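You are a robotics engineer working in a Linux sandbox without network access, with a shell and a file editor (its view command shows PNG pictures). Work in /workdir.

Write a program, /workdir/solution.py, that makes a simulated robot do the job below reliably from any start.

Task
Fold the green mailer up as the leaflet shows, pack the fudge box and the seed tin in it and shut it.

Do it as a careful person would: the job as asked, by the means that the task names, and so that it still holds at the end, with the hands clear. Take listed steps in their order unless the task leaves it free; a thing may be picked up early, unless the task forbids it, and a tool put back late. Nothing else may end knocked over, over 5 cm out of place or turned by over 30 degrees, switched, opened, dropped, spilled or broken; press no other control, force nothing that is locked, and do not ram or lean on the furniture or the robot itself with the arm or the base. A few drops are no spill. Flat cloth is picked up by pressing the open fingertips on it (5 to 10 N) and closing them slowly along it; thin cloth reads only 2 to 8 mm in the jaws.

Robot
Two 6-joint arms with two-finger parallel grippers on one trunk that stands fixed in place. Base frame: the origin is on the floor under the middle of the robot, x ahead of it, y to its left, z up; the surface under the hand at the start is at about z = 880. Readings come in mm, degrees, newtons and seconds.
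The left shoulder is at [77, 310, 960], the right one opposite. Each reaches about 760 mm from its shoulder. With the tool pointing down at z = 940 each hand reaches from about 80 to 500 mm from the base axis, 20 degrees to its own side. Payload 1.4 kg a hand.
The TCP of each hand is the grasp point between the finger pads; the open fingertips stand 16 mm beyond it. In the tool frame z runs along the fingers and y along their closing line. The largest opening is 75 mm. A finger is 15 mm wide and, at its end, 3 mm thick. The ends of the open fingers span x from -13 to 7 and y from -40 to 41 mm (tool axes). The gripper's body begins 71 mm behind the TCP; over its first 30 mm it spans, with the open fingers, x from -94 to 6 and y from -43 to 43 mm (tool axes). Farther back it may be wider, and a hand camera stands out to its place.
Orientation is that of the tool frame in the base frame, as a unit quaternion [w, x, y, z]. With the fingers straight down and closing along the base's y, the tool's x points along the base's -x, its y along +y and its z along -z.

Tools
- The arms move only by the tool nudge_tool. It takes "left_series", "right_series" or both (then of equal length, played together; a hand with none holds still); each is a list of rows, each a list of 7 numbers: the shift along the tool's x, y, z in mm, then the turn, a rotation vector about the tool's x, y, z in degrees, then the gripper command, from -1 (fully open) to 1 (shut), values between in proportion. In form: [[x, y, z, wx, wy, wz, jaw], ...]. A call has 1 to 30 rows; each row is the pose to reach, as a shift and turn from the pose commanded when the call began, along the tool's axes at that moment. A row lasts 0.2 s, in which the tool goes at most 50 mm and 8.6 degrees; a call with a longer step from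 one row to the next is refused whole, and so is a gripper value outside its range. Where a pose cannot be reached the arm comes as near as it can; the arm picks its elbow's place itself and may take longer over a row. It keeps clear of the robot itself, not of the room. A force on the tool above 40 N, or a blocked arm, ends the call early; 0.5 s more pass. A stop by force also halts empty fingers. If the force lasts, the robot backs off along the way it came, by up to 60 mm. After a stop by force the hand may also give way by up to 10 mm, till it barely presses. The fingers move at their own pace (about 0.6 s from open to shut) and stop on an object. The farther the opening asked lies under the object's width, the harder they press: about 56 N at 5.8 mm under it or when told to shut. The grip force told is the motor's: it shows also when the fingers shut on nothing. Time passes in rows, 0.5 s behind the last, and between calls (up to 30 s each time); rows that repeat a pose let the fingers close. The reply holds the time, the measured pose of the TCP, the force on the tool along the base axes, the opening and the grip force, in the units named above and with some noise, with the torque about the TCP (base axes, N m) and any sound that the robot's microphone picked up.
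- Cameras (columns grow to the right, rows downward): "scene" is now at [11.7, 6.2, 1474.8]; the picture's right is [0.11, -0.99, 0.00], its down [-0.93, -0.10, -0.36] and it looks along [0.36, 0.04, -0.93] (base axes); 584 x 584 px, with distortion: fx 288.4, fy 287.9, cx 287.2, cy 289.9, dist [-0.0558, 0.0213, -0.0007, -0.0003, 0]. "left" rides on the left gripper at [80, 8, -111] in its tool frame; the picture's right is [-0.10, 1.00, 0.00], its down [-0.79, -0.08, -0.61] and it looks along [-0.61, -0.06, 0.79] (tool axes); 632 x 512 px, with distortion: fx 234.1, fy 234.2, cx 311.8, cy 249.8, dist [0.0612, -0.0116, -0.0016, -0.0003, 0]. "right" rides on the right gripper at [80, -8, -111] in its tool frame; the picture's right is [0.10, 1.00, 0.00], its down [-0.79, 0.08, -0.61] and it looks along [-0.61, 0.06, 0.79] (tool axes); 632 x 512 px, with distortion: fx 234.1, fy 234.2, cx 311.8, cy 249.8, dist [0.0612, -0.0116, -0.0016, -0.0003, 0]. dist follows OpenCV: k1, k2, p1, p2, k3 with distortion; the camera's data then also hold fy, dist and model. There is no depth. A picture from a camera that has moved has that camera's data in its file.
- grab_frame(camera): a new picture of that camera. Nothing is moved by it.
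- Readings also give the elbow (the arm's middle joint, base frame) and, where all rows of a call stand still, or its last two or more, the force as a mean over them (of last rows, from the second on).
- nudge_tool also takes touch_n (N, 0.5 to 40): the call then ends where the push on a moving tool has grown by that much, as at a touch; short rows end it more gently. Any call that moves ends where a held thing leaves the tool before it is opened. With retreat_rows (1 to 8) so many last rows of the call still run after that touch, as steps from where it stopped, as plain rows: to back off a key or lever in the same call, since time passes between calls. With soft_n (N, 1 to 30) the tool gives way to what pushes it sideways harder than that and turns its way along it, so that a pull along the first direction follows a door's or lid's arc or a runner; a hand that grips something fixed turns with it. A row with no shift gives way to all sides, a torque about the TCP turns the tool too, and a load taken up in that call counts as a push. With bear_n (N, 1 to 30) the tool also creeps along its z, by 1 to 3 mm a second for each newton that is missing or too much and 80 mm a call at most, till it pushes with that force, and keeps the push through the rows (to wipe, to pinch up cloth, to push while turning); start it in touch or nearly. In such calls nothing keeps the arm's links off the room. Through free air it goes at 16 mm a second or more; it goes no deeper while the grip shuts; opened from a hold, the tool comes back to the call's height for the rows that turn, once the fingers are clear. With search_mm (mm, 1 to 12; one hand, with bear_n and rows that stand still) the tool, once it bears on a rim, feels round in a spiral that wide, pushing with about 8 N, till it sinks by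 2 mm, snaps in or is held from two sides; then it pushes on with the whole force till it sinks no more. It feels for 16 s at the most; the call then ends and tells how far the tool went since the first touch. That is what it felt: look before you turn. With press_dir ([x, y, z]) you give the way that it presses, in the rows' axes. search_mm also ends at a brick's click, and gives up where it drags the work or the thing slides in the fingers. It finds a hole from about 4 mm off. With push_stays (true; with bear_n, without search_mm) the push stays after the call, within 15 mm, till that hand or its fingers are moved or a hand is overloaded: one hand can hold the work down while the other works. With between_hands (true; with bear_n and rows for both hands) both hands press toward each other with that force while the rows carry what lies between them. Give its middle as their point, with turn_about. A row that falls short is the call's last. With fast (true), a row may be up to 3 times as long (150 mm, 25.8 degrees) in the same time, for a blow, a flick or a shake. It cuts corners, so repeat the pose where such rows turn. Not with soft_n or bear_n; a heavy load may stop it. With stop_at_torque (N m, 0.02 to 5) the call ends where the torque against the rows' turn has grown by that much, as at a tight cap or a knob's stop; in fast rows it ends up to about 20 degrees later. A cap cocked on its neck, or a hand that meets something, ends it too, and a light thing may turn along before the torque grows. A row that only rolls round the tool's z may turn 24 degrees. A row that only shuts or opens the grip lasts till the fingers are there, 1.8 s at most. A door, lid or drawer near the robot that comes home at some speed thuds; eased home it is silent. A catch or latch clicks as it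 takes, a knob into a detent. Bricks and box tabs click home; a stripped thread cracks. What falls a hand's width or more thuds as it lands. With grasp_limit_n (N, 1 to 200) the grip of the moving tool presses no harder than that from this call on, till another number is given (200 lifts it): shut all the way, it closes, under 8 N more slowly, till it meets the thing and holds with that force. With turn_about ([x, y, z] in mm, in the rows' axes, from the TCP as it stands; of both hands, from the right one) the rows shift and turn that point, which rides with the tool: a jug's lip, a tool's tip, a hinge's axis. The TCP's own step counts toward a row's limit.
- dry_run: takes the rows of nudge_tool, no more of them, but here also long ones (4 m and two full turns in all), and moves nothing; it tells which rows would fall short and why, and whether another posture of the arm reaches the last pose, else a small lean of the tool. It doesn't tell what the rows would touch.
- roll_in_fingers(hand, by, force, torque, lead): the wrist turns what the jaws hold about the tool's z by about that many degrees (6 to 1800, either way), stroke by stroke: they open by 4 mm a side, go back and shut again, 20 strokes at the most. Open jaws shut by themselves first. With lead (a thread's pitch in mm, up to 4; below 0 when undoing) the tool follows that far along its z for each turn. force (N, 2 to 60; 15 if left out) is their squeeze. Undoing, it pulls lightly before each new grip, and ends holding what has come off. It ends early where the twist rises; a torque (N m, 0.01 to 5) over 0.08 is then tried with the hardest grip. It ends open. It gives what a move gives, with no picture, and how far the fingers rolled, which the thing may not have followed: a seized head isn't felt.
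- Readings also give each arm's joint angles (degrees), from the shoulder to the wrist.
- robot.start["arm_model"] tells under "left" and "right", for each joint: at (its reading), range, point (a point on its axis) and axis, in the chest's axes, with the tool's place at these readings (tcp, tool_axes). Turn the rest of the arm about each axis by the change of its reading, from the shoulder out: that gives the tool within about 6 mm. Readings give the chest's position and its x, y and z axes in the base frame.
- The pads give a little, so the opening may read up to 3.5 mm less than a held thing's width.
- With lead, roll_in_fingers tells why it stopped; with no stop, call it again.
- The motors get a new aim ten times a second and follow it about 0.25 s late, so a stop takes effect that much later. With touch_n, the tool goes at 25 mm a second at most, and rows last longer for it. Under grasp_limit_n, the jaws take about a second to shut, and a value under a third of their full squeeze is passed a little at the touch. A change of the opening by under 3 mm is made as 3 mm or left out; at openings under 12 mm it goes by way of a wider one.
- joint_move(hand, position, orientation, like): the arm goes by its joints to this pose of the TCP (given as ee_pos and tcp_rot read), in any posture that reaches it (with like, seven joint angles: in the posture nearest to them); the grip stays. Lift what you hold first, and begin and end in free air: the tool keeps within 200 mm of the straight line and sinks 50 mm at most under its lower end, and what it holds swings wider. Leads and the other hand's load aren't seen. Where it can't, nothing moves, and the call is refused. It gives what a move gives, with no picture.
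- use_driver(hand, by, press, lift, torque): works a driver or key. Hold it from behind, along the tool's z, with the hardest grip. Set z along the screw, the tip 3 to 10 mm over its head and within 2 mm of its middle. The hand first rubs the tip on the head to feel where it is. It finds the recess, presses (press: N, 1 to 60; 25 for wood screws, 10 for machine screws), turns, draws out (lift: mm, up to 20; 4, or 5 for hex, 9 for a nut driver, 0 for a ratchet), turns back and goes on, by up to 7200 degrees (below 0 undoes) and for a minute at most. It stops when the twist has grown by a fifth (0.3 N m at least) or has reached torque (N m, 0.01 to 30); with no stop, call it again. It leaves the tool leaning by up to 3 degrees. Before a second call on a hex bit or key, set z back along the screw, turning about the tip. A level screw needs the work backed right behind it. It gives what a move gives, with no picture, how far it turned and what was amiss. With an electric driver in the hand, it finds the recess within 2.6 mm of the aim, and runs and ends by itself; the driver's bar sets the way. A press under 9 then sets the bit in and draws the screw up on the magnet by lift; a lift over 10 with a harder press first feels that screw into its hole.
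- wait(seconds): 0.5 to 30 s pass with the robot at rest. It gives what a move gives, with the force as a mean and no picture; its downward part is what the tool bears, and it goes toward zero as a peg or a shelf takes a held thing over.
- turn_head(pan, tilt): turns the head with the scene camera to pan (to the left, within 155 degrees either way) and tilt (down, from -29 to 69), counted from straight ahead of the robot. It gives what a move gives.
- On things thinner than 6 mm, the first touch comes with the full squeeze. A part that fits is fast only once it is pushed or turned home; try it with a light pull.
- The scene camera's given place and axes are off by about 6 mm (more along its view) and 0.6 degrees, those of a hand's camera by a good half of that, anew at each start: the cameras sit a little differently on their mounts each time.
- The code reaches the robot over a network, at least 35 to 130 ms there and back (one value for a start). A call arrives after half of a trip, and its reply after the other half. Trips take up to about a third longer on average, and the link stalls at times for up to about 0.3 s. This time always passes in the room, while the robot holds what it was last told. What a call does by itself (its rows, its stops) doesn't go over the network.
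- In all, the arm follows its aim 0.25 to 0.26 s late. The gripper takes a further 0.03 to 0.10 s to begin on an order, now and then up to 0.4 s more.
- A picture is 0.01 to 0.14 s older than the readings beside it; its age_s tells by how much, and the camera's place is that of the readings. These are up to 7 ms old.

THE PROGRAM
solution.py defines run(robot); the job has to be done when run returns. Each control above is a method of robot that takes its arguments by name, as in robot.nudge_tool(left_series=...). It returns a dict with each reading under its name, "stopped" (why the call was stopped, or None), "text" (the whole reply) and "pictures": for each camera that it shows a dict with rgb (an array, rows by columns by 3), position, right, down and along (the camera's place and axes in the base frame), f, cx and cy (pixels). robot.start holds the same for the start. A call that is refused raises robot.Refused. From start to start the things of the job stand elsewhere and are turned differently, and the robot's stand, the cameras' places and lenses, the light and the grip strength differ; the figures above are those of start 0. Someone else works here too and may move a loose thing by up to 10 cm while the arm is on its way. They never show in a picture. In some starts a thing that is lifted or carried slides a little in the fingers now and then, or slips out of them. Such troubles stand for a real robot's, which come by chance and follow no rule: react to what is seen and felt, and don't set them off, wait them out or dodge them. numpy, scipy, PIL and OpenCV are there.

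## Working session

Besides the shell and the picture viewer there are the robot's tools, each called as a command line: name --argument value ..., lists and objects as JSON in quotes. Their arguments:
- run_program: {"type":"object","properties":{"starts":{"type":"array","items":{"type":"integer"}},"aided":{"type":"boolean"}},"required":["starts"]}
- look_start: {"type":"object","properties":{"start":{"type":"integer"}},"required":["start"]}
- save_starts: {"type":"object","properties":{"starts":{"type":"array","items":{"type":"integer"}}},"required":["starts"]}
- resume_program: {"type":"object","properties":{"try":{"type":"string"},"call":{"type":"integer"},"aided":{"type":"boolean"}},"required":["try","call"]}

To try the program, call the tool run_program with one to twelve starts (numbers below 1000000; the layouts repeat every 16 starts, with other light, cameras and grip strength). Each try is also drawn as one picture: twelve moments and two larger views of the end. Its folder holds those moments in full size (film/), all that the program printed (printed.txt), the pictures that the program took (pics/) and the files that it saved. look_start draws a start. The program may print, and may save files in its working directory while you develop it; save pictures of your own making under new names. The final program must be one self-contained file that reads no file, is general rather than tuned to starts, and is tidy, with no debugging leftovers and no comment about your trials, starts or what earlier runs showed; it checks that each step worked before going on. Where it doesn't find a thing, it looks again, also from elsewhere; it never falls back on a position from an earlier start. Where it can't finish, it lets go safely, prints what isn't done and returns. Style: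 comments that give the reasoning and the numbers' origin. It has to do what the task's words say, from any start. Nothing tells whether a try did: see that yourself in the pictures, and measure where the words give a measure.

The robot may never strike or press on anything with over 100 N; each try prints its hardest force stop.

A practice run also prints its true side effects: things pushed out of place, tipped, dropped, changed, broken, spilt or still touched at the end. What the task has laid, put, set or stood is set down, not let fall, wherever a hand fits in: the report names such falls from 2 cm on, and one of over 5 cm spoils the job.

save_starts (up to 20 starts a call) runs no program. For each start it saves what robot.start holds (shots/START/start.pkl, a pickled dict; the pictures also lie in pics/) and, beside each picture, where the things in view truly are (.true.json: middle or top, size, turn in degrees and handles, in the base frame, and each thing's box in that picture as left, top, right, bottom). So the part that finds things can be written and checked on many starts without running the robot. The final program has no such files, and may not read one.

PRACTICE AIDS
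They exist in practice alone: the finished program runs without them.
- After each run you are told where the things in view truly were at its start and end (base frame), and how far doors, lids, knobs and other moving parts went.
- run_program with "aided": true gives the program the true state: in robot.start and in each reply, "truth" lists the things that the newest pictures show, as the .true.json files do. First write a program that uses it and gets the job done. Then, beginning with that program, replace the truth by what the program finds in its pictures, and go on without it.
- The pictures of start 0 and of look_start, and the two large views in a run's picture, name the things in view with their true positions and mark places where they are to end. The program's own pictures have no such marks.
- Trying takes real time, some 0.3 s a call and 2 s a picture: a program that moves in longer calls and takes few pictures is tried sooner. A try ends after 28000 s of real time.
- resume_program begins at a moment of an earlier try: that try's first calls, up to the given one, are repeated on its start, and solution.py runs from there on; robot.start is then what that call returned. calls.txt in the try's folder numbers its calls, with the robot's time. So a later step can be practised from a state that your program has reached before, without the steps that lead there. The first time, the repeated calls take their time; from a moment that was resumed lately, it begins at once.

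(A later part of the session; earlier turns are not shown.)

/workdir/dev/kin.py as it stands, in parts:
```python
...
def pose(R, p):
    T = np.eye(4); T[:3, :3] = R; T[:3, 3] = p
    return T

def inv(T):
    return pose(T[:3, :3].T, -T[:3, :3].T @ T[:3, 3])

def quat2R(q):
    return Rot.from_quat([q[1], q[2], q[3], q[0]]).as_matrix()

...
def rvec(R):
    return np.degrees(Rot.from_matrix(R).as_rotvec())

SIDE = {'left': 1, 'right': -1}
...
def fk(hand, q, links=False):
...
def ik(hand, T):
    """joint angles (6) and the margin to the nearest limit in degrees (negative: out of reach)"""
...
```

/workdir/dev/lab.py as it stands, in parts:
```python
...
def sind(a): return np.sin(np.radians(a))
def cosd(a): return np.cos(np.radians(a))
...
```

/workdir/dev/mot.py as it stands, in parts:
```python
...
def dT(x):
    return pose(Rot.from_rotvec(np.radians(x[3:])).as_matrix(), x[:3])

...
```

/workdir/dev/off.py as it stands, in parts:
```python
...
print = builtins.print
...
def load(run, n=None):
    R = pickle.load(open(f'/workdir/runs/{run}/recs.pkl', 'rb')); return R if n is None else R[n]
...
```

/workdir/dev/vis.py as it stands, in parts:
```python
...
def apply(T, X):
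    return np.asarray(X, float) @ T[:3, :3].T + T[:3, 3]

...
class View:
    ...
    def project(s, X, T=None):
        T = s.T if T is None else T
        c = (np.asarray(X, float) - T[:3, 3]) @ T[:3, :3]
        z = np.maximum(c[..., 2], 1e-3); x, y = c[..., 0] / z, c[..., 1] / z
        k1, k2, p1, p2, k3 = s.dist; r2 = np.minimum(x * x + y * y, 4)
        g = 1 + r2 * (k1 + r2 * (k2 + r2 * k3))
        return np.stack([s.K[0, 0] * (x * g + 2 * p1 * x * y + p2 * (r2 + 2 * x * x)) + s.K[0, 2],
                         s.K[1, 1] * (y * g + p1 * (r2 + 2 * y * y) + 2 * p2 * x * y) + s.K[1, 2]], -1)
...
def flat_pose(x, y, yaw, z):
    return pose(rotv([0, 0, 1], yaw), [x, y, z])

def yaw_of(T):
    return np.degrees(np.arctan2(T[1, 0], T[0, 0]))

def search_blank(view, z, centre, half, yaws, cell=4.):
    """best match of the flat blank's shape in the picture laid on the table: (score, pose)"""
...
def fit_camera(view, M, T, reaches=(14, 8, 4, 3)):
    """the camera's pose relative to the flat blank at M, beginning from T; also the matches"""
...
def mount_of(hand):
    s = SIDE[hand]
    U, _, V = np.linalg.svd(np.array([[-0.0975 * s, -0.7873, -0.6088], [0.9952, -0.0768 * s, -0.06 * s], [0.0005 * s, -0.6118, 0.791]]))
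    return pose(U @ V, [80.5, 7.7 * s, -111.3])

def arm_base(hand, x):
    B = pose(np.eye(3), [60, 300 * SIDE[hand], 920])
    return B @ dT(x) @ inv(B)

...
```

View /workdir/v/m.png

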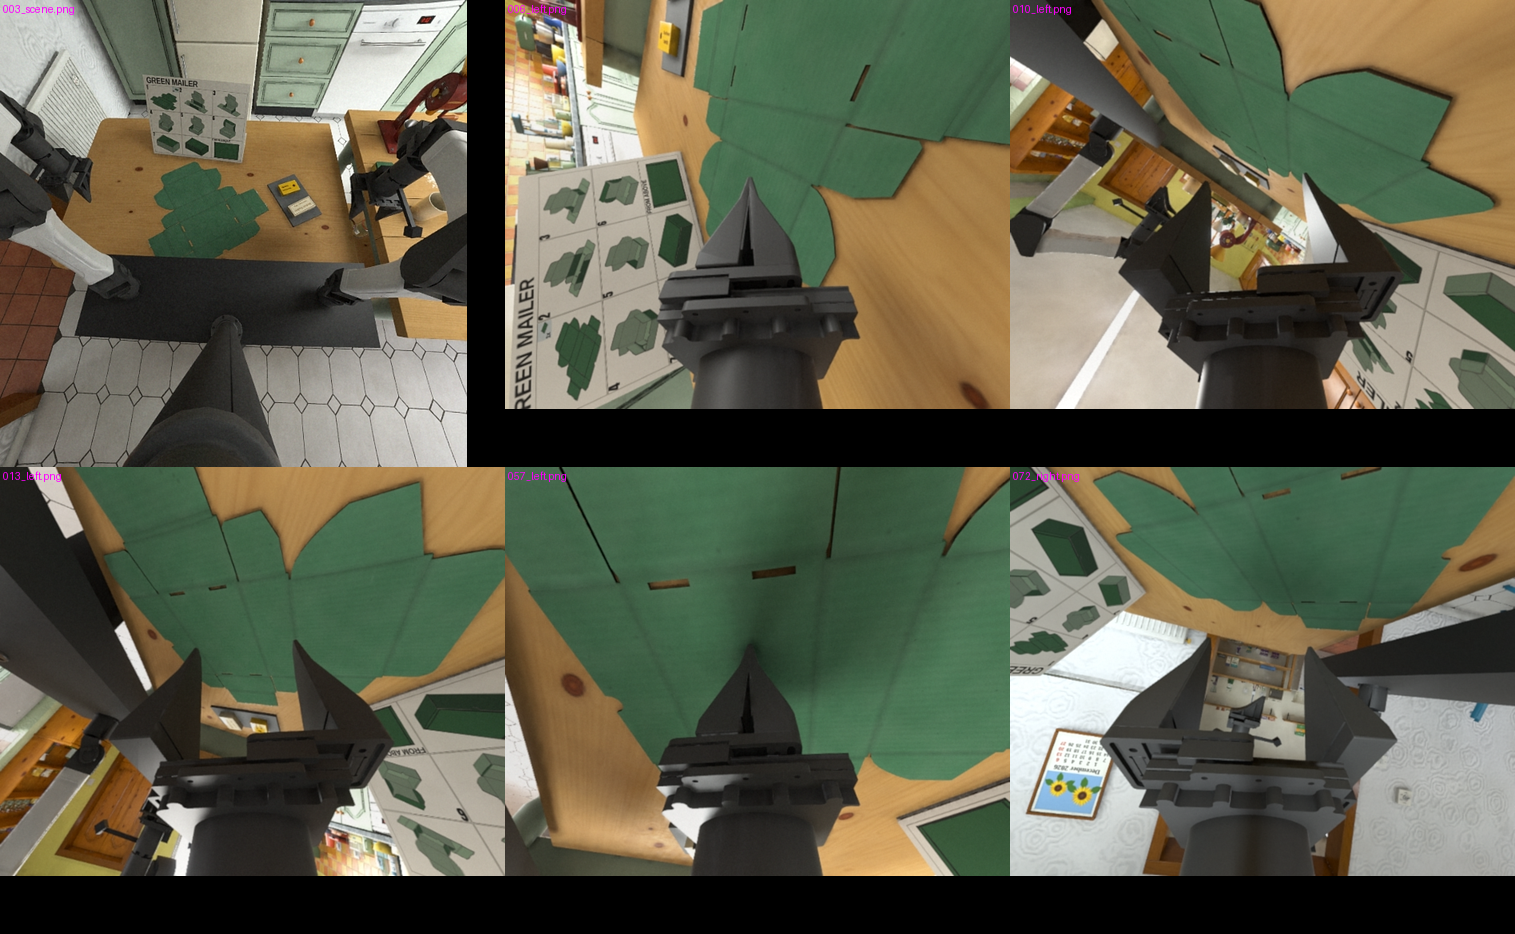

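```bash
cd /workdir/dev; cat > c1.py <<'EOF'
exec(open('off.py').read())
import json, glob
from PIL import Image
def pic(path):
    d = json.load(open(path[:-4] + '.json')); d['rgb'] = np.array(Image.open(path).convert('RGB')); return d
if __name__ == '__main__':
  out = {}
  for st in (0,1,2,3,4,5,6,7,8,10,12,13):
    run = f'/workdir/runs/047_start{st}'
    shots = pickle.load(open(run + '/shots.pkl', 'rb')); recs = pickle.load(open(run + '/recs.pkl', 'rb'))
    files = sorted(glob.glob(run + '/pics/*.png'))[3:]
    assert len(files) == len(shots), (len(files), len(shots))
    tr = [t for r in recs.values() for t in r.get('truth', []) if t['name'] == 'green mailer']
    m = tr[0]; M = flat_pose(m['centre'][0], m['centre'][1], m['yaw'], 741.45)
    print(st, m['centre'], m['yaw'], tr[-1]['centre'], tr[-1]['yaw'])
    L = []
    for (c, tag, n, r, cmd), f in zip(shots, files):
        v = View(pic(f))
        if c == 'scene':
            T, match = fit_camera(v, M, v.told)
        else:
            _, found = search_blank(v, M[2, 3], M[:2, 3], 70, yaw_of(M) + np.arange(-8, 8.1, 2))
            T, match = fit_camera(v, M, M @ inv(found) @ v.T)
        D = inv(v.told) @ T
        L.append(dict(c=c, tag=tag, n=n, r=r, cmd=cmd, f=f, T=T, told=v.told, match=match, K=v.K, dist=v.dist))
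    print('  ', [len(x['match'][0]) for x in L])
    out[st] = (M, L)
  pickle.dump(out, open('c1.pkl', 'wb'))
EOF
time python3 c1.py
```

```text
0 [352.0, 92.0, 741.0] -76.0 [352.0, 92.0, 741.0] -76.0
   [290, 184, 214, 152, 144, 169, 144, 214, 242, 134, 250, 129, 141, 135, 225, 103, 148, 278, 211, 169, 228, 175, 155, 147, 170, 147, 224, 249, 198, 178, 257, 140, 156, 289]
1 [369.0, 151.0, 741.0] -92.0 [369.0, 152.0, 741.0] -92.0
   [292, 223, 159, 169, 131, 123, 172, 186, 161, 148, 137, 149, 139, 196, 163, 109, 137, 236, 231, 141, 241, 207, 123, 230, 226, 215, 128, 253, 140, 163, 198, 146, 156, 292]
2 [428.0, 110.0, 741.0] -31.0 [428.0, 110.0, 741.0] -31.0
   [291, 190, 184, 185, 158, 146, 171, 221, 142, 176, 213, 197, 87, 206, 192, 112, 115, 161, 171, 235, 204, 121, 213, 60, 80, 240, 180, 255, 51, 191, 153, 58, 292]
3 [331.0, 84.0, 741.0] -59.0 [331.0, 84.0, 741.0] -59.0
   [246, 148, 101, 225, 189, 220, 56, 167, 60, 188, 129, 209, 157, 159, 94, 90, 64, 202, 239, 181, 196, 158, 162, 121, 208, 141, 189, 147, 223, 259, 210, 135, 140, 247]
4 [484.0, 166.0, 741.0] -62.0 [484.0, 166.0, 741.0] -62.0
   [291, 213, 159, 185, 216, 168, 234, 100, 73, 201, 113, 233, 215, 194, 200, 78, 87, 200, 229, 227, 212, 191, 243, 144, 164, 220, 247, 267, 232, 141, 200, 291]
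5 [310.0, 138.0, 741.0] -79.0 [310.0, 138.0, 741.0] -79.0
   [247, 158, 193, 173, 156, 159, 144, 157, 171, 169, 145, 133, 168, 163, 176, 82, 115, 171, 246, 202, 131, 101, 171, 185, 141, 132, 171, 158, 152, 128, 148, 167, 131, 248]
6 [430.0, 118.0, 741.0] -112.0 [430.0, 119.0, 741.0] -112.0
   [284, 238, 194, 113, 169, 143, 126, 221, 171, 183, 104, 187, 165, 212, 127, 117, 145, 151, 196, 180, 244, 97, 212, 201, 193, 135, 227, 269, 269, 245, 253, 145, 97, 285]
7 [334.0, 149.0, 741.0] -77.0 [334.0, 149.0, 741.0] -77.0
   [265, 186, 144, 223, 144, 150, 135, 152, 58, 134, 133, 140, 161, 136, 111, 98, 119, 213, 158, 163, 124, 178, 217, 192, 268, 217, 252, 210, 215, 89, 187, 185, 134, 266]
8 [329.0, 183.0, 741.0] -98.0 [329.0, 183.0, 742.0] -98.0
   [262, 221, 225, 148, 126, 113, 144, 214, 211, 66, 128, 53, 203, 160, 116, 114, 124, 179, 169, 193, 118, 209, 230, 187, 259, 138, 194, 190, 241, 193, 200, 143, 79, 263]
10 [365.0, 118.0, 741.0] -105.0 [366.0, 119.0, 741.0] -105.0
   [266, 104, 134, 127, 185, 134, 197, 191, 129, 179, 157, 205, 169, 152, 154, 84, 81, 232, 174, 242, 222, 163, 155, 99, 201, 151, 255, 286, 120, 173, 248, 108, 95, 267]
12 [440.0, 82.0, 741.0] -68.0 [440.0, 82.0, 741.0] -68.0
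   [293, 213, 200, 247, 151, 244, 203, 163, 173, 124, 193, 234, 129, 155, 177, 99, 101, 41, 209, 170, 202, 12, 205, 183, 139, 50, 143, 170, 217, 218, 83, 140, 72, 293]
13 [466.0, 216.0, 741.0] -88.0 [468.0, 218.0, 742.0] -88.0
   [286, 252, 199, 187, 142, 231, 94, 190, 139, 163, 218, 200, 164, 143, 78, 98, 150, 263, 189, 228, 220, 262, 205, 251, 212, 198, 212, 166, 146, 197, 247, 153, 287]
real	0m22.002s
user	0m21.167s
sys	0m0.355s
```

```bash
cd /workdir/dev; cat > c2.py <<'EOF'
exec(open('off.py').read())
D = pickle.load(open('c1.pkl', 'rb'))
class V0(View):
    def __init__(s, K, dist): s.K, s.dist = K, dist
def six(T): return np.concatenate([T[:3, 3], rvec(T[:3, :3])])
def info(x, M):
    v = V0(x['K'], x['dist']); P, e, n = x['match']; X = apply(M, P)
    f = lambda d: ((v.project(X, x['T'] @ dT(d)) - e) * n).sum(1)
    r = f(np.zeros(6)); Jm = np.array([(f(np.eye(6)[i] * 1e-3) - r) / 1e-3 for i in range(6)]).T
    return Jm.T @ Jm / (0.5 * 3) ** 2, np.sqrt(np.mean(r ** 2))
def torques(h, q):
    T, P, A = fk(h, q, True)
    masses = [((P[1] + P[2]) / 2, 1.0, 1), ((P[2] + P[3]) / 2, 1.0, 2), ((P[3] + P[4]) / 2, .4, 3), (P[5], .35, 4), (apply(T, [-44, 0, -90]), .7, 5)]
    return np.array([sum(np.cross(c - P[j], [0, 0, -9.81 * m]) @ A[j] / 1000 for c, m, k in masses if k >= j) for j in range(6)])
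data = {}
for st, (M, L) in D.items():
    recs = load(f'047_start{st}')
    for h in SIDE:
        rows = []
        for x in L:
            if x['c'] != h or len(x['match'][0]) < 95: continue
            I, rms = info(x, M); r = x['r']
            q = ik(h, pose(quat2R(r[h + '_tcp_rot']), r[h + '_ee_pos']))[0]; q = ik(h, x['told'] @ inv(mount_of(h)))[0]
            qc = ik(h, x['cmd'][h])[0]
            rows.append(dict(T=x['T'], C=np.linalg.inv(I), q=q, tau=torques(h, q), lag=qc - q, tag=x['tag'], rms=rms, n=len(x['match'][0]), f=x['f']))
        data[st, h] = rows
pickle.dump(data, open('c2.pkl', 'wb'))
for r in data[0, 'left']: print(r['tag'], r['n'], round(r['rms'], 2), r['q'], r['tau'].round(2), r['lag'].round(1), np.sqrt(np.diag(r['C'])).round(1))
EOF
python3 c2.py; cat > c3.py <<'EOF'
exec(open('off.py').read())
data = pickle.load(open('c2.pkl', 'rb'))
def six(T): return np.concatenate([T[:3, 3], rvec(T[:3, :3])])
PR = dict(dq=[2] * 6, mount=[3, 3, 3, .5, .5, .5], base=[3, 3, 3, 1, 1, 1], grav=[1e-6, .3, .5, 2, 2, 2], back=[1] * 6, sg=[1] * 6, scale=[.02] * 6, sin=[1]*6, cos=[1]*6)
NU = np.diag([.5, .5, .5, .1, .1, .1]) ** 2
def model(h, p, r):
    q = r['q'] + p.get('dq', 0) + p.get('grav', 0) * r['tau'] + p.get('back', 0) * np.tanh(r['lag'] / .15) + p.get('sg', 0) * np.tanh(r['tau'] / .05) + p.get('scale', 0) * (r['q'] - [0, 40, 90, 20, 90, 0])
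    q = q + p.get('sin', 0) * sind(r['q']) + p.get('cos', 0) * cosd(r['q'])
    return arm_base(h, p.get('base', np.zeros(6))) @ fk(h, q) @ mount_of(h) @ dT(p.get('mount', np.zeros(6)))
def fit(h, rows, keys):
    sig = np.concatenate([PR[k] for k in keys]); W = [np.linalg.cholesky(np.linalg.inv(r['C'] + NU)).T for r in rows]
    un = lambda x: {k: x[6 * i:6 * i + 6] for i, k in enumerate(keys)}
    res = lambda x: np.concatenate([w @ six(inv(r['T']) @ model(h, un(x), r)) for w, r in zip(W, rows)] + [x / sig])
    f = least_squares(res, np.zeros(len(sig)), loss='soft_l1', f_scale=2, x_scale=sig); p = un(f.x)
    tip = inv(mount_of(h)) @ [0, 0, 16, 1]
    e = np.array([((r['T'] - model(h, p, r)) @ tip)[:3] for r in rows])
    return p, 2 * f.cost / (6 * len(rows)), np.sqrt((e ** 2).sum(1))
if __name__ == '__main__':
  for keys in (['dq', 'mount'], ['dq', 'mount', 'base'], ['dq', 'mount', 'grav'], ['dq', 'mount', 'back'], ['dq', 'mount', 'sg'], ['dq', 'mount', 'scale'], ['dq', 'mount', 'grav', 'back', 'sg', 'base']):
    R = [fit(h, [r for r in rows if r['tag'] == 'view'], keys) for (st, h), rows in data.items() if h == 'left']
    print(keys, 'chi2', np.round([x[1] for x in R], 1), 'med', np.median(np.concatenate([x[2] for x in R])).round(2))
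    for k in keys: print('    ', k, np.mean([x[0][k] for x in R], 0).round(2).tolist(), np.std([x[0][k] for x in R], 0).round(2).tolist())
EOF
time python3 c3.py
```

```text
view 184 0.2 [-25.3   9.3 127.6  27.1  38.9  -7.7] [0.  5.6 4.4 0.4 0.5 0. ] [-0.1  0.   0.1 -0.5 -0.6  0.3] [1.2 1.  0.7 0.1 0.2 0.1]
view 214 0.29 [-18.9  42.8  97.8  68.1  39.2 -18.6] [ 0.   8.4  3.2 -0.6  0.4  0. ] [-0.   0.6 -0.7  0.6  0.2 -0.4] [0.6 0.5 0.3 0.1 0.1 0.1]
view 152 0.31 [  4.7  12.  123.   23.   89.8  23.1] [0.  6.3 4.7 0.6 0.  0. ] [-0.1 -0.  -0.  -0.6  0.3  0.2] [0.6 0.8 0.6 0.2 0.1 0.1]
view 144 0.16 [ 19.7  26.4  94.4  47.1  57.4 -52.3] [0.  8.3 4.9 0.3 0.3 0. ] [-0.2  0.3 -0.2  0.2 -0.6 -0.6] [2.5 1.3 1.2 0.2 0.3 0.2]
view 169 0.34 [ 10.7  -4.  154.9   5.3  91.2  99.4] [ 0.   3.4  3.9  0.6 -0.  -0. ] [-0.1  0.1 -0.1 -0.4  0.2  0.4] [0.8 0.8 0.3 0.2 0.2 0.1]
view 144 0.43 [ -1.4  37.1 106.5  15.3  34.6  66.7] [0.  8.8 4.2 0.5 0.5 0. ] [-0.   0.4 -0.7  0.5 -0.5 -0.2] [1.2 0.8 0.3 0.1 0.2 0.1]
view 214 0.3 [ -0.3  24.9 104.3  50.3  44.7 -41.6] [ 0.   7.6  4.4  0.   0.5 -0. ] [-0.1  0.  -0.2  0.1  0.2 -0.4] [0.7 0.5 0.2 0.1 0.1 0.1]
view 242 0.33 [ 21.7  15.5 106.   58.   84.1 -29. ] [0.  6.7 4.6 0.  0.1 0. ] [ 0.  -0.  -0.3  0.3  0.3  0.3] [0.7 0.7 0.3 0.1 0.1 0.1]
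view 134 0.35 [-13.4  -9.1 142.6  15.5  74.1  71.7] [0.  3.8 5.  0.8 0.1 0. ] [ 0.   0.  -0.1 -0.6 -0.2  0.5] [1.1 2.3 1.2 0.5 0.3 0.2]
view 250 0.28 [ -4.5  -9.6 146.4  20.7  55.5 -67.5] [0.  3.3 4.6 0.6 0.3 0. ] [-0.3  0.2 -0.3  0.4 -0.2 -0.6] [0.5 0.4 0.3 0.1 0.1 0.1]
view 129 0.38 [ -1.3  31.8 106.2  25.4  51.2  52.3] [ 0.   8.4  4.4  0.4  0.4 -0. ] [-0.   0.1 -0.3 -0.1 -0.3  0.1] [1.3 0.7 0.4 0.1 0.2 0.1]
view 141 0.38 [ 5.9 47.2 89.4 44.7 47.7 72.6] [ 0.   9.6  4.  -0.   0.4 -0. ] [-0.1  0.5 -0.7  0.3 -0.5  0. ] [0.6 0.6 0.2 0.1 0.1 0.1]
view 135 0.34 [-27.7  28.2 128.9  11.7  44.5  66.4] [0.  6.8 3.1 0.3 0.5 0. ] [-0.1 -0.2 -0.1 -0.3 -0.5 -0.1] [0.6 0.8 0.7 0.2 0.1 0.1]
view 225 0.35 [-15.2  38.   98.8  64.   49.4  29.5] [ 0.   8.2  3.5 -0.5  0.4 -0. ] [ 0.   0.2 -0.6  0.4  0.5 -0. ] [0.6 0.6 0.3 0.1 0.1 0.1]
touch 103 0.32 [ 37.2  37.7 108.2  34.1  89.7 -38.9] [ 0.   8.2  3.6 -0.   0.  -0. ] [-0.1  0.  -0.2  0.1  0.1 -0.1] [0.5 0.4 0.2 0.1 0.1 0.1]
touch 148 0.23 [ 22.7  23.4 137.4  -3.4  62.7 -47.6] [0.  6.2 3.2 0.6 0.3 0. ] [-0.3  0.  -0.1  0.2 -0.1 -0.2] [0.5 0.3 0.3 0.1 0.1 0.1]
['dq', 'mount'] chi2 [ 2.5  1.3  4.9 17.9  8.5  4.6  2.6  2.6  2.9  1.3  3.4  2.3] med 2.42
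     dq [-0.11, 0.69, -1.27, 1.82, 0.31, -0.86] [0.74, 1.66, 2.71, 3.66, 1.14, 1.73]
     mount [-1.08, -1.5, 0.67, -0.13, -0.02, 0.12] [1.5, 2.17, 3.07, 0.21, 0.21, 0.16]
['dq', 'mount', 'base'] chi2 [ 1.2  1.1  1.1 10.8  1.6  1.5  1.   1.5  1.3  0.9  1.2  1.1] med 1.16
     dq [0.15, 0.29, 0.77, 0.97, 0.19, -0.57] [0.46, 0.38, 0.31, 2.43, 1.26, 1.73]
     mount [-0.57, 0.69, -1.94, -0.2, -0.0, 0.08] [1.64, 1.31, 3.23, 0.2, 0.23, 0.17]
     base [8.34, -0.17, -2.5, 0.13, -0.89, -0.04] [9.57, 3.06, 1.65, 0.21, 0.25, 0.11]
['dq', 'mount', 'grav'] chi2 [ 2.2  1.1  3.1 17.4  6.4  3.   2.1  2.1  2.3  1.   2.7  1.7] med 1.87
     dq [-0.04, 0.92, -1.63, 1.72, 0.47, -0.79] [0.65, 2.55, 2.81, 3.39, 1.06, 1.75]
     mount [-0.64, -1.56, 0.4, -0.1, 0.03, 0.12] [1.51, 2.0, 2.96, 0.22, 0.19, 0.14]
     grav [-0.0, -0.02, 0.06, 0.53, -0.66, 0.0] [0.0, 0.1, 0.16, 0.29, 0.64, 0.0]
['dq', 'mount', 'back'] chi2 [ 2.2  1.1  4.3 17.3  7.2  3.5  2.2  2.4  2.7  1.2  2.8  1.5] med 2.08
     dq [-0.19, 0.73, -1.34, 1.85, 0.32, -0.87] [0.81, 1.7, 2.79, 3.62, 1.14, 1.71]
     mount [-1.21, -1.6, 0.63, -0.11, -0.02, 0.13] [1.35, 2.19, 3.25, 0.25, 0.19, 0.14]
     back [-0.07, -0.09, 0.06, -0.13, 0.07, -0.06] [0.26, 0.18, 0.27, 0.16, 0.09, 0.09]
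['dq', 'mount', 'sg'] chi2 [ 2.3  1.2  4.2 17.5  7.6  3.7  2.3  2.5  2.5  1.1  3.   1.9] med 2.31
     dq [-0.11, 0.53, -1.16, 1.9, 0.35, -0.85] [0.71, 1.39, 2.33, 3.62, 1.14, 1.72]
     mount [-0.87, -1.84, 1.05, -0.1, 0.01, 0.13] [1.46, 2.12, 3.14, 0.22, 0.19, 0.15]
     sg [0.0, 0.12, -0.21, 0.22, -0.06, 0.0] [0.0, 0.31, 0.43, 0.14, 0.28, 0.0]
['dq', 'mount', 'scale'] chi2 [ 2.1  1.1  3.  16.7  5.4  2.6  2.1  1.8  2.1  1.   2.1  1.3] med 1.75
     dq [-0.04, 0.73, -1.39, 1.96, 0.39, -0.84] [0.62, 1.82, 2.93, 3.42, 1.09, 1.75]
     mount [-0.88, -1.32, 0.1, -0.14, -0.0, 0.12] [1.52, 2.25, 2.83, 0.2, 0.2, 0.17]
     scale [-0.01, -0.01, -0.0, -0.01, 0.0, -0.0] [0.01, 0.01, 0.01, 0.0, 0.01, 0.0]
['dq', 'mount', 'grav', 'back', 'sg', 'base'] chi2 [ 0.8  0.6  0.8 10.6  1.1  0.8  0.7  1.   0.8  0.6  0.7  0.5] med 0.94
     dq [0.12, -0.09, 0.32, 1.28, 0.1, -0.6] [0.46, 0.47, 0.37, 2.26, 1.15, 1.76]
     mount [-0.43, -0.42, -0.66, -0.17, 0.01, 0.08] [1.64, 1.18, 3.32, 0.21, 0.22, 0.16]
     grav [-0.0, 0.05, 0.02, 0.36, 0.19, 0.0] [0.0, 0.03, 0.04, 0.3, 0.31, 0.0]
     back [-0.02, -0.02, 0.0, -0.01, -0.03, -0.08] [0.13, 0.04, 0.04, 0.04, 0.06, 0.06]
     sg [0.0, -0.02, 0.08, 0.1, 0.13, -0.0] [0.0, 0.12, 0.09, 0.13, 0.19, 0.0]
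     base [7.74, 0.22, -2.56, 0.03, -0.99, -0.03] [9.39, 2.88, 1.29, 0.22, 0.27, 0.11]
real	0m52.894s
user	0m52.963s
sys	0m0.056s
```

```bash
cd /workdir/dev; cat > c4.py <<'EOF'
exec(open('c3.py').read().split("if __name__")[0])
PR['base'] = [15, 8, 5, 1, 1, 1]; PR['grav'] = [1e-6, .1, .1, .6, .6, .6]
D = pickle.load(open('c1.pkl', 'rb'))
np.set_printoptions(precision=2, linewidth=250)
for (st, h), rows in data.items():
    p, c, e = fit(h, [r for r in rows if r['tag'] == 'view'], ['dq', 'mount', 'base', 'grav'])
    print(st, h[0], round(c, 1), np.median(e).round(1), e.max().round(1), 'dq', p['dq'].round(1), 'm', p['mount'].round(1), 'b', p['base'].round(1), 'g', p['grav'][1:5])
    if h == 'right':
        x = D[st][1][0]; print('      scene', x['T'][:3, 3] - x['told'][:3, 3], rvec(x['T'][:3, :3] @ x['told'][:3, :3].T), x['K'][0, 0], D[st][1][1]['K'][0, 0], D[st][1][1]['dist'])
EOF
time python3 c4.py
```

```text
0 l 0.9 1.1 3.1 dq [0.4 0.3 0.  0.2 0.3 2.7] m [ 0.5  1.2  1.4 -0.3  0.4  0.1] b [ 4.8  3.6 -3.   0.1 -1.2 -0.1] g [0.04 0.04 0.41 0.37]
0 r 0.6 0.9 1.8 dq [-0.9  0.2 -0.2 -0.8 -2.3 -1.2] m [-3.2 -2.   6.  -0.1 -0.1  0. ] b [-7.2  0.2 -3.  -0.2 -1.1 -0.2] g [0.05 0.01 0.34 0.31]
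      scene [-8.97  5.39 -3.96] [-0.38 -0.58 -0.17] 288.4 234.1 [ 0.06 -0.01 -0.   -0.    0.  ]
1 l 0.8 1.0 3.3 dq [ 0.9 -0.1 -0.  -0.9  1.6 -0.2] m [-0.9  1.2  1.5 -0.2  0.2  0.2] b [-2.4  0.4 -2.8 -0.2 -0.9 -0.2] g [0.05 0.05 0.47 0.24]
1 r 0.7 1.0 3.0 dq [-0.4  0.2  0.1 -3.5  0.1  1. ] m [-0.4 -0.3  4.1 -0.4 -0.2 -0. ] b [-18.8   1.7   0.5  -0.2  -0.9  -0.1] g [ 0.05 -0.    0.33  0.09]
      scene [-5.55  4.01  9.27] [-0.45  0.23 -0.99] 249.5 234.1 [ 0.06 -0.01 -0.   -0.    0.  ]
2 l 0.7 0.8 1.9 dq [-0.5  0.9  0.2  2.9  0.9 -0.5] m [-1.7  0.3 -6.4 -0.4 -0.2 -0. ] b [12.6 -5.6 -2.9  0.  -1.1  0.1] g [ 0.    0.    0.32 -0.01]
2 r 0.6 0.8 1.7 dq [ 0.4  0.8  1.   1.1 -0.7  2.9] m [-1.8  0.3 -4.4 -0.1 -0.1  0.2] b [15.2 -8.3 -0.7  0.1 -1.5  0.1] g [0.04 0.04 0.28 0.48]
      scene [ 0.14 -9.54  3.78] [-0.06 -0.22  0.76] 299.8 234.1 [ 0.06 -0.01 -0.   -0.    0.  ]
3 l 10.4 1.4 77.3 dq [ 0.2 -0.5  1.5  4.4 -0.7 -0.7] m [ 2.9 -1.6 -1.8 -0.3  0.  -0.1] b [23.6  4.2 -1.   0.6 -0.7 -0.1] g [ 0.03 -0.02  0.47  0.1 ]
3 r 0.5 0.8 3.0 dq [-0.4  0.2 -0.  -2.4 -0.4  0.2] m [ 1.2  1.  -0.1 -0.3 -0.2 -0.2] b [-12.3   1.3  -2.7   0.1  -0.9  -0.1] g [0.03 0.02 0.22 0.54]
      scene [-9.54 -7.91 10.82] [-0.1   0.09 -0.52] 251.4 234.1 [ 0.06 -0.01 -0.   -0.    0.  ]
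4 l 0.9 1.2 2.7 dq [-0.6 -0.1  0.5  5.5 -1.1  1. ] m [-0.1  0.8  0.7 -0.3  0.2  0.1] b [26.4  0.3 -4.8  0.1 -0.8  0.1] g [0.04 0.05 0.53 0.43]
4 r 0.5 0.7 2.1 dq [ 0.2  0.3  0.2 -2.   0.6  2.5] m [-1.6 -0.5  1.9 -0.   0.   0.3] b [-5.2 -2.3 -0.4  0.  -0.9  0.1] g [ 0.04 -0.02  0.2   0.47]
      scene [-2.71 -2.81  4.23] [ 0.08 -0.09  0.81] 312.6 234.1 [ 0.06 -0.01 -0.   -0.    0.  ]
5 l 0.9 1.1 2.3 dq [ 0.4 -0.2  0.4  2.4 -0.  -1.9] m [ 1.8 -0.7 -4.9 -0.6  0.   0. ] b [12.9  3.  -1.7  0.1 -0.7 -0.1] g [0.03 0.01 0.65 0.18]
5 r 0.9 1.3 2.9 dq [-0.4 -0.7  0.8 -0.1  0.   0.6] m [ 0.  -0.7 -1.  -0.2  0.1  0.1] b [-1.7  4.1 -3.5 -0.  -0.8 -0.1] g [ 0.06 -0.01  0.36  0.86]
      scene [-10.2    1.01   9.81] [-0.37 -0.65  0.03] 242.1 234.1 [ 0.06 -0.01 -0.   -0.    0.  ]
6 l 0.7 0.9 2.5 dq [-0.2  0.   0.7 -0.4  0.6 -1.7] m [-0.4 -0.1  0.3 -0.3  0.   0.2] b [ 2.3 -5.3 -1.2 -0.1 -1.2  0. ] g [0.05 0.02 0.57 0.54]
6 r 2.7 0.8 149.4 dq [ 0.7  0.1 -0.2 -0.3  1.8  1.8] m [-0.3 -2.2 -1.9  0.  -0.3 -0. ] b [ 2.3 -1.8 -2.6 -0.4 -0.9  0.2] g [0.03 0.07 0.11 0.22]
      scene [-1.1  -6.66  1.62] [-0.29 -0.45  0.49] 233.1 234.1 [ 0.06 -0.01 -0.   -0.    0.  ]
7 l 1.0 1.2 4.0 dq [-0.2 -1.2  0.4 -2.7 -1.2 -1. ] m [-1.6 -1.2  6.  -0.2  0.2  0.3] b [-9.3  0.9 -4.   0.2 -1.   0. ] g [0.11 0.02 0.47 0.05]
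7 r 0.6 0.9 1.7 dq [-0.4  0.1 -0.6  1.2 -0.8  0.8] m [ 4.2  0.6 -1.5 -0.2 -0.1 -0.3] b [ 1.8 -0.6 -4.  -0.2 -0.5 -0.1] g [ 0.03  0.05  0.47 -0.23]
      scene [-1.95 -5.29  8.33] [ 0.21  0.1  -0.5 ] 243.3 234.1 [ 0.06 -0.01 -0.   -0.    0.  ]
8 l 0.8 1.0 4.0 dq [ 0.8 -0.7  0.7  1.2  2.9  0.2] m [-3.7  0.8  0.1  0.2 -0.4 -0. ] b [ 8.2 -2.1 -5.4 -0.2 -1.2 -0.2] g [0.09 0.   0.68 0.42]
8 r 0.9 1.1 1.9 dq [-0.2  0.5  0.4  0.1  0.8 -0.9] m [ 1.4 -1.4 -0.9 -0.3 -0.2 -0.3] b [-0.2  5.  -1.4 -0.3 -1.3 -0.1] g [0.02 0.02 0.44 0.54]
      scene [-8.64  3.69 13.94] [ 0.19  0.26 -0.42] 261.3 234.1 [ 0.06 -0.01 -0.   -0.    0.  ]
10 l 0.7 0.7 5.0 dq [ 0.6  0.   0.7 -0.9  1.  -2.7] m [-0.1 -0.9 -3.9 -0.2 -0.3 -0.1] b [ 0.5 -0.4 -0.3 -0.1 -1.2 -0.1] g [0.03 0.05 0.51 0.42]
10 r 3.5 1.1 49.0 dq [-0.  -0.2  0.9 -0.3  0.7  3.2] m [ 0.5 -1.6 -3.7 -0.2 -0.   0.1] b [-1.8  1.7 -1.1 -0.5 -0.9 -0. ] g [ 0.03 -0.03  0.14  0.71]
      scene [-8.31  0.91  7.94] [-0.43  0.57 -0.19] 265.7 234.1 [ 0.06 -0.01 -0.   -0.    0.  ]
12 l 0.9 1.2 2.1 dq [ 0.1 -0.3  0.6  2.1 -0.3  1.7] m [-0.3  0.9 -1.8 -0.   0.  -0.1] b [11.4  1.5 -3.3 -0.2 -0.5 -0. ] g [0.01 0.02 0.56 0.15]
12 r 0.7 1.0 1.9 dq [ 0.2  0.9 -0.6  4.9  0.4  2.2] m [-0.4  1.  -2.2  0.1 -0.   0.2] b [22.5 -5.5 -3.9 -0.1 -0.7  0. ] g [-0.01  0.16  0.4   0.25]
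      scene [-3.59 -6.01  5.62] [ 0.56 -0.71 -0.17] 272.0 234.1 [ 0.06 -0.01 -0.   -0.    0.  ]
13 l 0.6 0.7 2.8 dq [-0.1  0.6  0.3  0.9 -1.4 -3.7] m [-1.2 -3.3 -1.1  0.2  0.1  0.4] b [ 6.3  2.5 -1.8 -0.2 -1.4  0. ] g [ 0.05 -0.02  0.65  0.55]
13 r 0.6 1.0 1.8 dq [-0.3 -0.2  0.3 -2.7 -0.6  0.5] m [ 0.4  1.3 -0.2  0.2  0.1  0.1] b [-11.2   0.1  -0.5  -0.5  -0.7  -0.1] g [0.03 0.02 0.03 0.02]
      scene [-11.3   -1.17  17.65] [-0.08  0.2  -0.06] 241.3 234.1 [ 0.06 -0.01 -0.   -0.    0.  ]
real	0m19.561s
user	0m19.453s
sys	0m0.062s
```

```bash
cd /workdir/dev; cat > c5.py <<'EOF'
exec(open('c3.py').read().split("if __name__")[0])
PR['base'] = [20, 10, 6, 1, 1, 1]; PR['grav'] = [1e-6, .1, .1, .6, .6, .6]; PR['dq'] = [1, 1, 1, 3, 2, 2]; PR['mount'] = [2, 2, 3, .3, .3, .3]
np.set_printoptions(precision=2, linewidth=250)
fits = {}
for (st, h), rows in data.items():
    rows = [r for r in rows if r['tag'] == 'view']
    p, c, e = fit(h, rows, ['dq', 'mount', 'base', 'grav'])
    if e.max() > 8: rows = [r for r, x in zip(rows, e) if x < 8]; p, c, e = fit(h, rows, ['dq', 'mount', 'base', 'grav'])
    fits[st, h] = (p, rows)
pickle.dump(fits, open('c5.pkl', 'wb'))
def err(h, p, q):
    r = dict(q=q, tau=torques(h, q), lag=np.zeros(6)); p = dict(p); p['mount'] = np.zeros(6)
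    return (model(h, p, r) @ inv(mount_of(h)))[:3, 3] - fk(h, q)[:3, 3]
for h in SIDE:
    E = []
    for (st, hh), (p, _) in fits.items():
        if hh != h: continue
        r0 = load(f'047_start{st}', 1)
        import json
        j = json.load(open(f'/workdir/runs/047_start{st}/pics/000_{h}.json'))
        U_, _, V_ = np.linalg.svd(np.array([j['right'], j['down'], j['along']], float).T); q = ik(h, pose(U_ @ V_, j['position']) @ inv(mount_of(h)))[0]
        print(st, h, fk(h, q)[:3, 3], err(h, p, q))
    f = lambda q: (lambda E: (E - E.mean(0)).ravel())(np.array([err(h, p, q) for (st, hh), (p, _) in fits.items() if hh == h]))
    s = least_squares(lambda q: np.concatenate([f(q), (q - [0, 20, 100, 60, 90, 0]) / 100]), [0, 20, 100, 60, 90, 0]); print(h, s.x, fk(h, s.x)[:3, 3], f(s.x).reshape(-1, 3).std(0))
EOF
time python3 c5.py
```

```text
Traceback (most recent call last):
  File "/workdir/dev/c5.py", line 22, in <module>
    print(st, h, fk(h, q)[:3, 3], err(h, p, q))
                                  ~~~^^^^^^^^^
  File "/workdir/dev/c5.py", line 12, in err
    r = dict(q=q, tau=torques(h, q), lag=np.zeros(6)); p = dict(p); p['mount'] = np.zeros(6)
                      ^^^^^^^
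NameError: name 'torques' is not defined

real	0m20.907s
user	0m20.896s
sys	0m0.059s
```

```bash
cd /workdir/dev; python3 - <<'EOF'
s = open('c2.py').read(); t = s[s.index('def torques'):s.index('data = {}')]
c = open('c3.py').read(); open('c3.py', 'w').write(c.replace("PR = dict", t + "PR = dict", 1))
EOF
time python3 c5.py
```

```text
0 left [ 272.04  443.41 1015.9 ] [ 2.7  -0.29 -1.21]
1 left [ 298.52  156.11 1001.51] [-1.34 -1.08 -1.06]
2 left [352.72 484.71 950.9 ] [-2.59 -6.5  -0.59]
3 left [316.13 112.12 952.79] [ 0.18 14.19 -0.38]
4 left [342.34 504.99 951.9 ] [  3.14 -13.49  -0.46]
5 left [320.7   97.32 952.51] [0.39 8.74 0.63]
6 left [348.9  490.5  950.68] [-1.73 -2.1  -0.67]
7 left [337.61 203.54 953.66] [-1.4  -3.46 -0.56]
8 left [308.73 129.6  990.07] [ 1.03  5.16 -2.07]
10 left [264.87  72.95 973.05] [-1.35  1.36 -1.79]
12 left [348.06 494.72 953.73] [ 1.78 -6.56 -1.23]
13 left [356.59 169.46 953.78] [-0.22  3.97  0.66]
left [ -0.14  19.46  79.48  78.35  86.63 -15.67] [388.39 302.87 987.67] [0.88 0.87 0.63]
0 right [ 245.6  -478.25  989.49] [-4.48 -1.39 -1.32]
1 right [ 268.73 -459.43  953.48] [-8.77 -7.36  0.21]
2 right [ 321.1  -229.4  1001.13] [ 3.44 -3.85 -1.41]
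3 right [ 294.71 -561.15  954.23] [-7.05 -6.11 -3.71]
4 right [ 249.63 -480.65  953.71] [ 0.27 -5.46 -0.56]
5 right [ 313.7  -539.42  952.68] [-6.43  3.44 -2.2 ]
6 right [ 239.9  -483.82 1013.3 ] [ 1.23 -1.26  0.26]
7 right [ 278.74 -437.08 1004.33] [-2.2   1.96 -0.71]
8 right [ 274.7  -442.58  977.92] [-5.49  2.92 -0.35]
10 right [ 252.43 -468.19 1020.23] [-6.23  3.86  0.59]
12 right [ 304.04 -552.09  954.22] [ 6.34 10.72 -1.38]
13 right [321.79 -87.73 954.37] [-3.48  6.21 -2.13]
right [  1.38  58.81  67.07  57.69  63.   -59.33] [ 501.09 -247.6   764.23] [2.17 1.24 0.77]
real	0m22.986s
user	0m22.883s
sys	0m0.069s
```

```bash
cd /workdir/runs; grep -H -E "dragged|wanted|drag" */log.txt */printed.txt 2>/dev/null | cut -c1-200 | head -30; ls | tr '\n' ' '; cd ../dev; for f in e4.py e5.py e6.py e7.py; do echo "--- $f"; cat $f | cut -c1-260; done
```

```text
008_start0/log.txt:[37 39.5s 37] dragged l:[-77.8  43.2  18.3] d[-2.2  1.8  1.7] F[ 0.5  1.  -2.3] w0.0 r:[79.8 43.7 20.6] d[ 0.2  1.3 -0.6] F[-0.2 -1.2 -1.9] w0.0
036_start0/log.txt:   wanted [ 465. -228.  756.]
037_start0/log.txt:   wanted [ 465. -228.  754.]
037_start0/log.txt:   wanted [ 565. -226.  754.]
038_start0/log.txt:   wanted [ 465. -228.  754.]
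038_start0/log.txt:   wanted [ 565. -226.  754.]
006_start0/printed.txt:[5 8.0s 29] dragged l:[399.2 127.7 743.1] d[10.8  2.3 -4.6] F[-4.7  0.4  5.8] w75.0 r:[ 269.3 -379.7  964.1] d[ 0.7 -0.3 -0.1] F[ 1.  -0.7 -0.1] w75.0
006_start0/printed.txt:   wanted [410.  130.  741.5] -85.0
006_start12/printed.txt:[5 8.3s 31] dragged l:[412.2 117.6 742.7] d[-2.2 12.4 -5.1] F[-0.7 -2.4  9.3] w74.5 r:[ 269.1 -380.   962.2] d[ 0.9 -0.   1.8] F[ 1.   0.2 -1. ] w75.0
006_start12/printed.txt:   wanted [410.  130.  741.5] -85.0
006_start13/printed.txt:[5 8.3s 20] dragged l:[410.4 217.  743.9] d[-0.4 -1.  -0. ] F[ 5.1 -1.1 -2.7] w75.1 r:[ 269.5 -380.7  964.2] d[ 0.5  0.7 -0.2] F[ 0.6  0.4 -0.5] w75.1
006_start13/printed.txt:   wanted [410.  216.  741.5] -85.0
006_start4/printed.txt:[5 8.2s 31] dragged l:[429.8 154.3 742.8] d[-19.8   5.7  -3. ] F[ 6.5  0.5 10. ] w74.9 r:[ 270.4 -380.3  962.6] d[-0.4  0.3  1.4] F[-0.2  0.6  0.2] w74.9
006_start4/printed.txt:   wanted [410.  160.  741.5] -85.0
002_start0 003_start0 003_start12 004_start0 005_start0 006_start0 006_start12 006_start13 006_start4 007_start0 008_start0 009_start0 010_start0 011_start0 012_start0 013_start0 014_start0 015_start0 016_start0 017_start0 018_start0 019_start0 020_start0 021_start0 022_start0 023_start0 024_start0 025_start0 026_start0 027_start0 028_start0 029_start0 030_start0 031_start0 032_start0 033_start0 034_start0 035_start0 036_start0 037_start0 038_start0 039_start0 040_start0 041_start0 042_start0 043_start0 044_start0 045_start0 046_start0 047_start0 047_start1 047_start10 047_start12 047_start13 047_start2 047_start3 047_start4 047_start5 047_start6 047_start7 047_start8 --- e4.py

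def run(robot):
    b = Bot(robot); M = mailer(b) if 'green mailer' in b.truth else None
    def P(z, x, p, y=0): return M @ ftip(tool(z, x), p, y)
    zl, xl = [0.6, 0, -1], [0, -1., 0]
    # drag forward with both hands pressing
    b.go(left=[P(zl, xl, [-45, 30, 20])], right=[P([0, 0, -1], [1., 0, 0], [50, -110, 20])])
    zr, xr = [-0.6, 0, -1], [0, -1., 0]
    b.go(left=[P(zl, xl, [-80, -30, 20])], right=[P(zr, xr, [80, -30, 30])])
    b.go(left=[P(zl, xl, [-80, -30, -4]), P(zl, xl, [-80, 45, -4]), P(zl, xl, [-80, 45, 20])], right=[P(zr, xr, [80, -30, -4]), P(zr, xr, [80, 45, -4]), P(zr, xr, [80, 45, 20])], step=10); b.say('dragged', M)
    M = mailer(b)
    zl, xl = [0.7, -0.3, -1], [0, 1., 0]
    b.go(left=[P(zl, [-1., 0, 0], [30, 20, 20])], right=[(P([0, 0.2, -1], [1., 0, 0], [50, -143, 40], 37.5), -1)], step=30)
    b.go(left=[P(zl, [-1., 0, 0], [30, 20, -10])]); b.say('hold', M)
    for lean in (10, 25, 40):
        zr, xr = [0, sind(lean), -cosd(lean)], [1., 0, 0]
        Q = lambda v, z: P(zr, xr, [40, v, z], 37.5)
        b.go(right=[Q(-140, 15), Q(-140, 0), Q(-140, -7)], step=15); b.say(f'down {lean}', M)
        z0 = where(b, 'right', M, 37.5)[2]; print(where(b, 'right', M, 37.5))
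        b.go(right=[Q(-140, z0), Q(-124, z0 - 1)], step=4); b.say('edge', M); print(where(b, 'right', M, 37.5))
        b.snap('right')
        b.go(right=[Q(-124, z0 + 8)], step=3); b.say('up', M); print(where(b, 'right', M, 37.5))
        b.go(right=[Q(-122, z0 + 18)], step=3); b.say('up', M); print(where(b, 'right', M, 37.5))
        b.snap('right')
        if b.ang.get('front wall', 0) > 8: break
        b.go(right=[Q(-140, 20)])
--- e5.py

def run(robot):
    b = Bot(robot); M = mailer(b)
    def P(z, x, p, y=0): return M @ ftip(tool(z, x), p, y)
    zl, xl = [0.7, -0.3, -1], [0, 1., 0]
    b.go(left=[P(zl, [-1., 0, 0], [30, 20, -14])]); b.say('hold', M)
    for lean, pre in ((15, 8), (15, 14), (3, 12)):
        zr, xr = [0, sind(lean), -cosd(lean)], [1., 0, 0]
        Q = lambda v, z: P(zr, xr, [40, v, z], 37.5)
        say = lambda l: b.say(l, M, ['right'], 37.5)
        b.go(right=[Q(-135, 15), Q(-135, 0), Q(-135, -6)], step=15); say(f'down {lean}')
        z0 = where(b, 'right', M, 37.5)[2]
        b.go(right=[Q(-128, z0 - 1), Q(-128 + pre, z0 - 2)], step=4); say('edge')
        for dz in (2, 4, 6, 9, 14):
            b.go(right=[Q(-128 + pre, z0 + dz)], step=3); say('up')
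            if where(b, 'right', M, 37.5)[1] > -124: break
        b.snap('right')
        if b.ang.get('front wall', 0) > 5: break
        b.go(right=[Q(-135, 20)])
--- e6.py

def run(robot):
    b = Bot(robot); M = mailer(b)
    def P(z, x, p, y=0): return M @ ftip(tool(z, x), p, y)
    for lean, pre in ((15, 25), (15, 40), (25, 40)):
        zr, xr = [0, sind(lean), -cosd(lean)], [1., 0, 0]
        Q = lambda v, z: P(zr, xr, [40, v, z], 37.5)
        say = lambda l: b.say(l, M, ['right'], 37.5)
        b.go(right=[Q(-135, 15), Q(-135, 0), Q(-135, -6)], step=15); say(f'down {lean}')
        z0 = where(b, 'right', M, 37.5)[2]
        b.go(right=[Q(-128, z0 - 1), Q(-128 + pre, z0 - 2)], step=6); say('edge')
        for dz in (5, 10, 16, 24):
            b.go(right=[Q(-128 + pre + dz * dz / 130, z0 + dz)], step=8); say('up')
            if b.ang.get('front wall', 0) < 2: break
        b.snap('right')
        if b.ang.get('front wall', 0) > 5: break
        b.go(right=[Q(-135, 20)])
--- e7.py

def run(robot):
    b = Bot(robot); M = mailer(b)
    def P(z, x, p, y=0): return M @ ftip(tool(z, x), p, y)
    for lean, pre, step in ((20, 22, 6), (20, 35, 6), (35, 30, 6), (8, 30, 6)):
        zr, xr = [0, sind(lean), -cosd(lean)], [1., 0, 0]
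        Q = lambda v, z: P(zr, xr, [34, v, z], 37.5)
        say = lambda l: b.say(l, M, ['right'], 37.5)
        b.go(right=[Q(-135, 15), Q(-135, 0), Q(-135, -6)], step=15); say(f'down {lean}')
        z0 = where(b, 'right', M, 37.5)[2]
        b.go(right=[Q(-128, z0 - 1), Q(-128 + pre, z0 - 1), Q(-128 + pre, z0 + 12)], step=step); say('up')
        if b.ang.get('front wall', 0) > 3:
            b.snap('right'); b.go(right=[Q(-125 + pre, z0 + 22)], step=step); say('up')
        if b.ang.get('front wall', 0) > 5: break
        b.go(right=[Q(-135, 20)]); M = mailer(b)
    b.snap('right')
```

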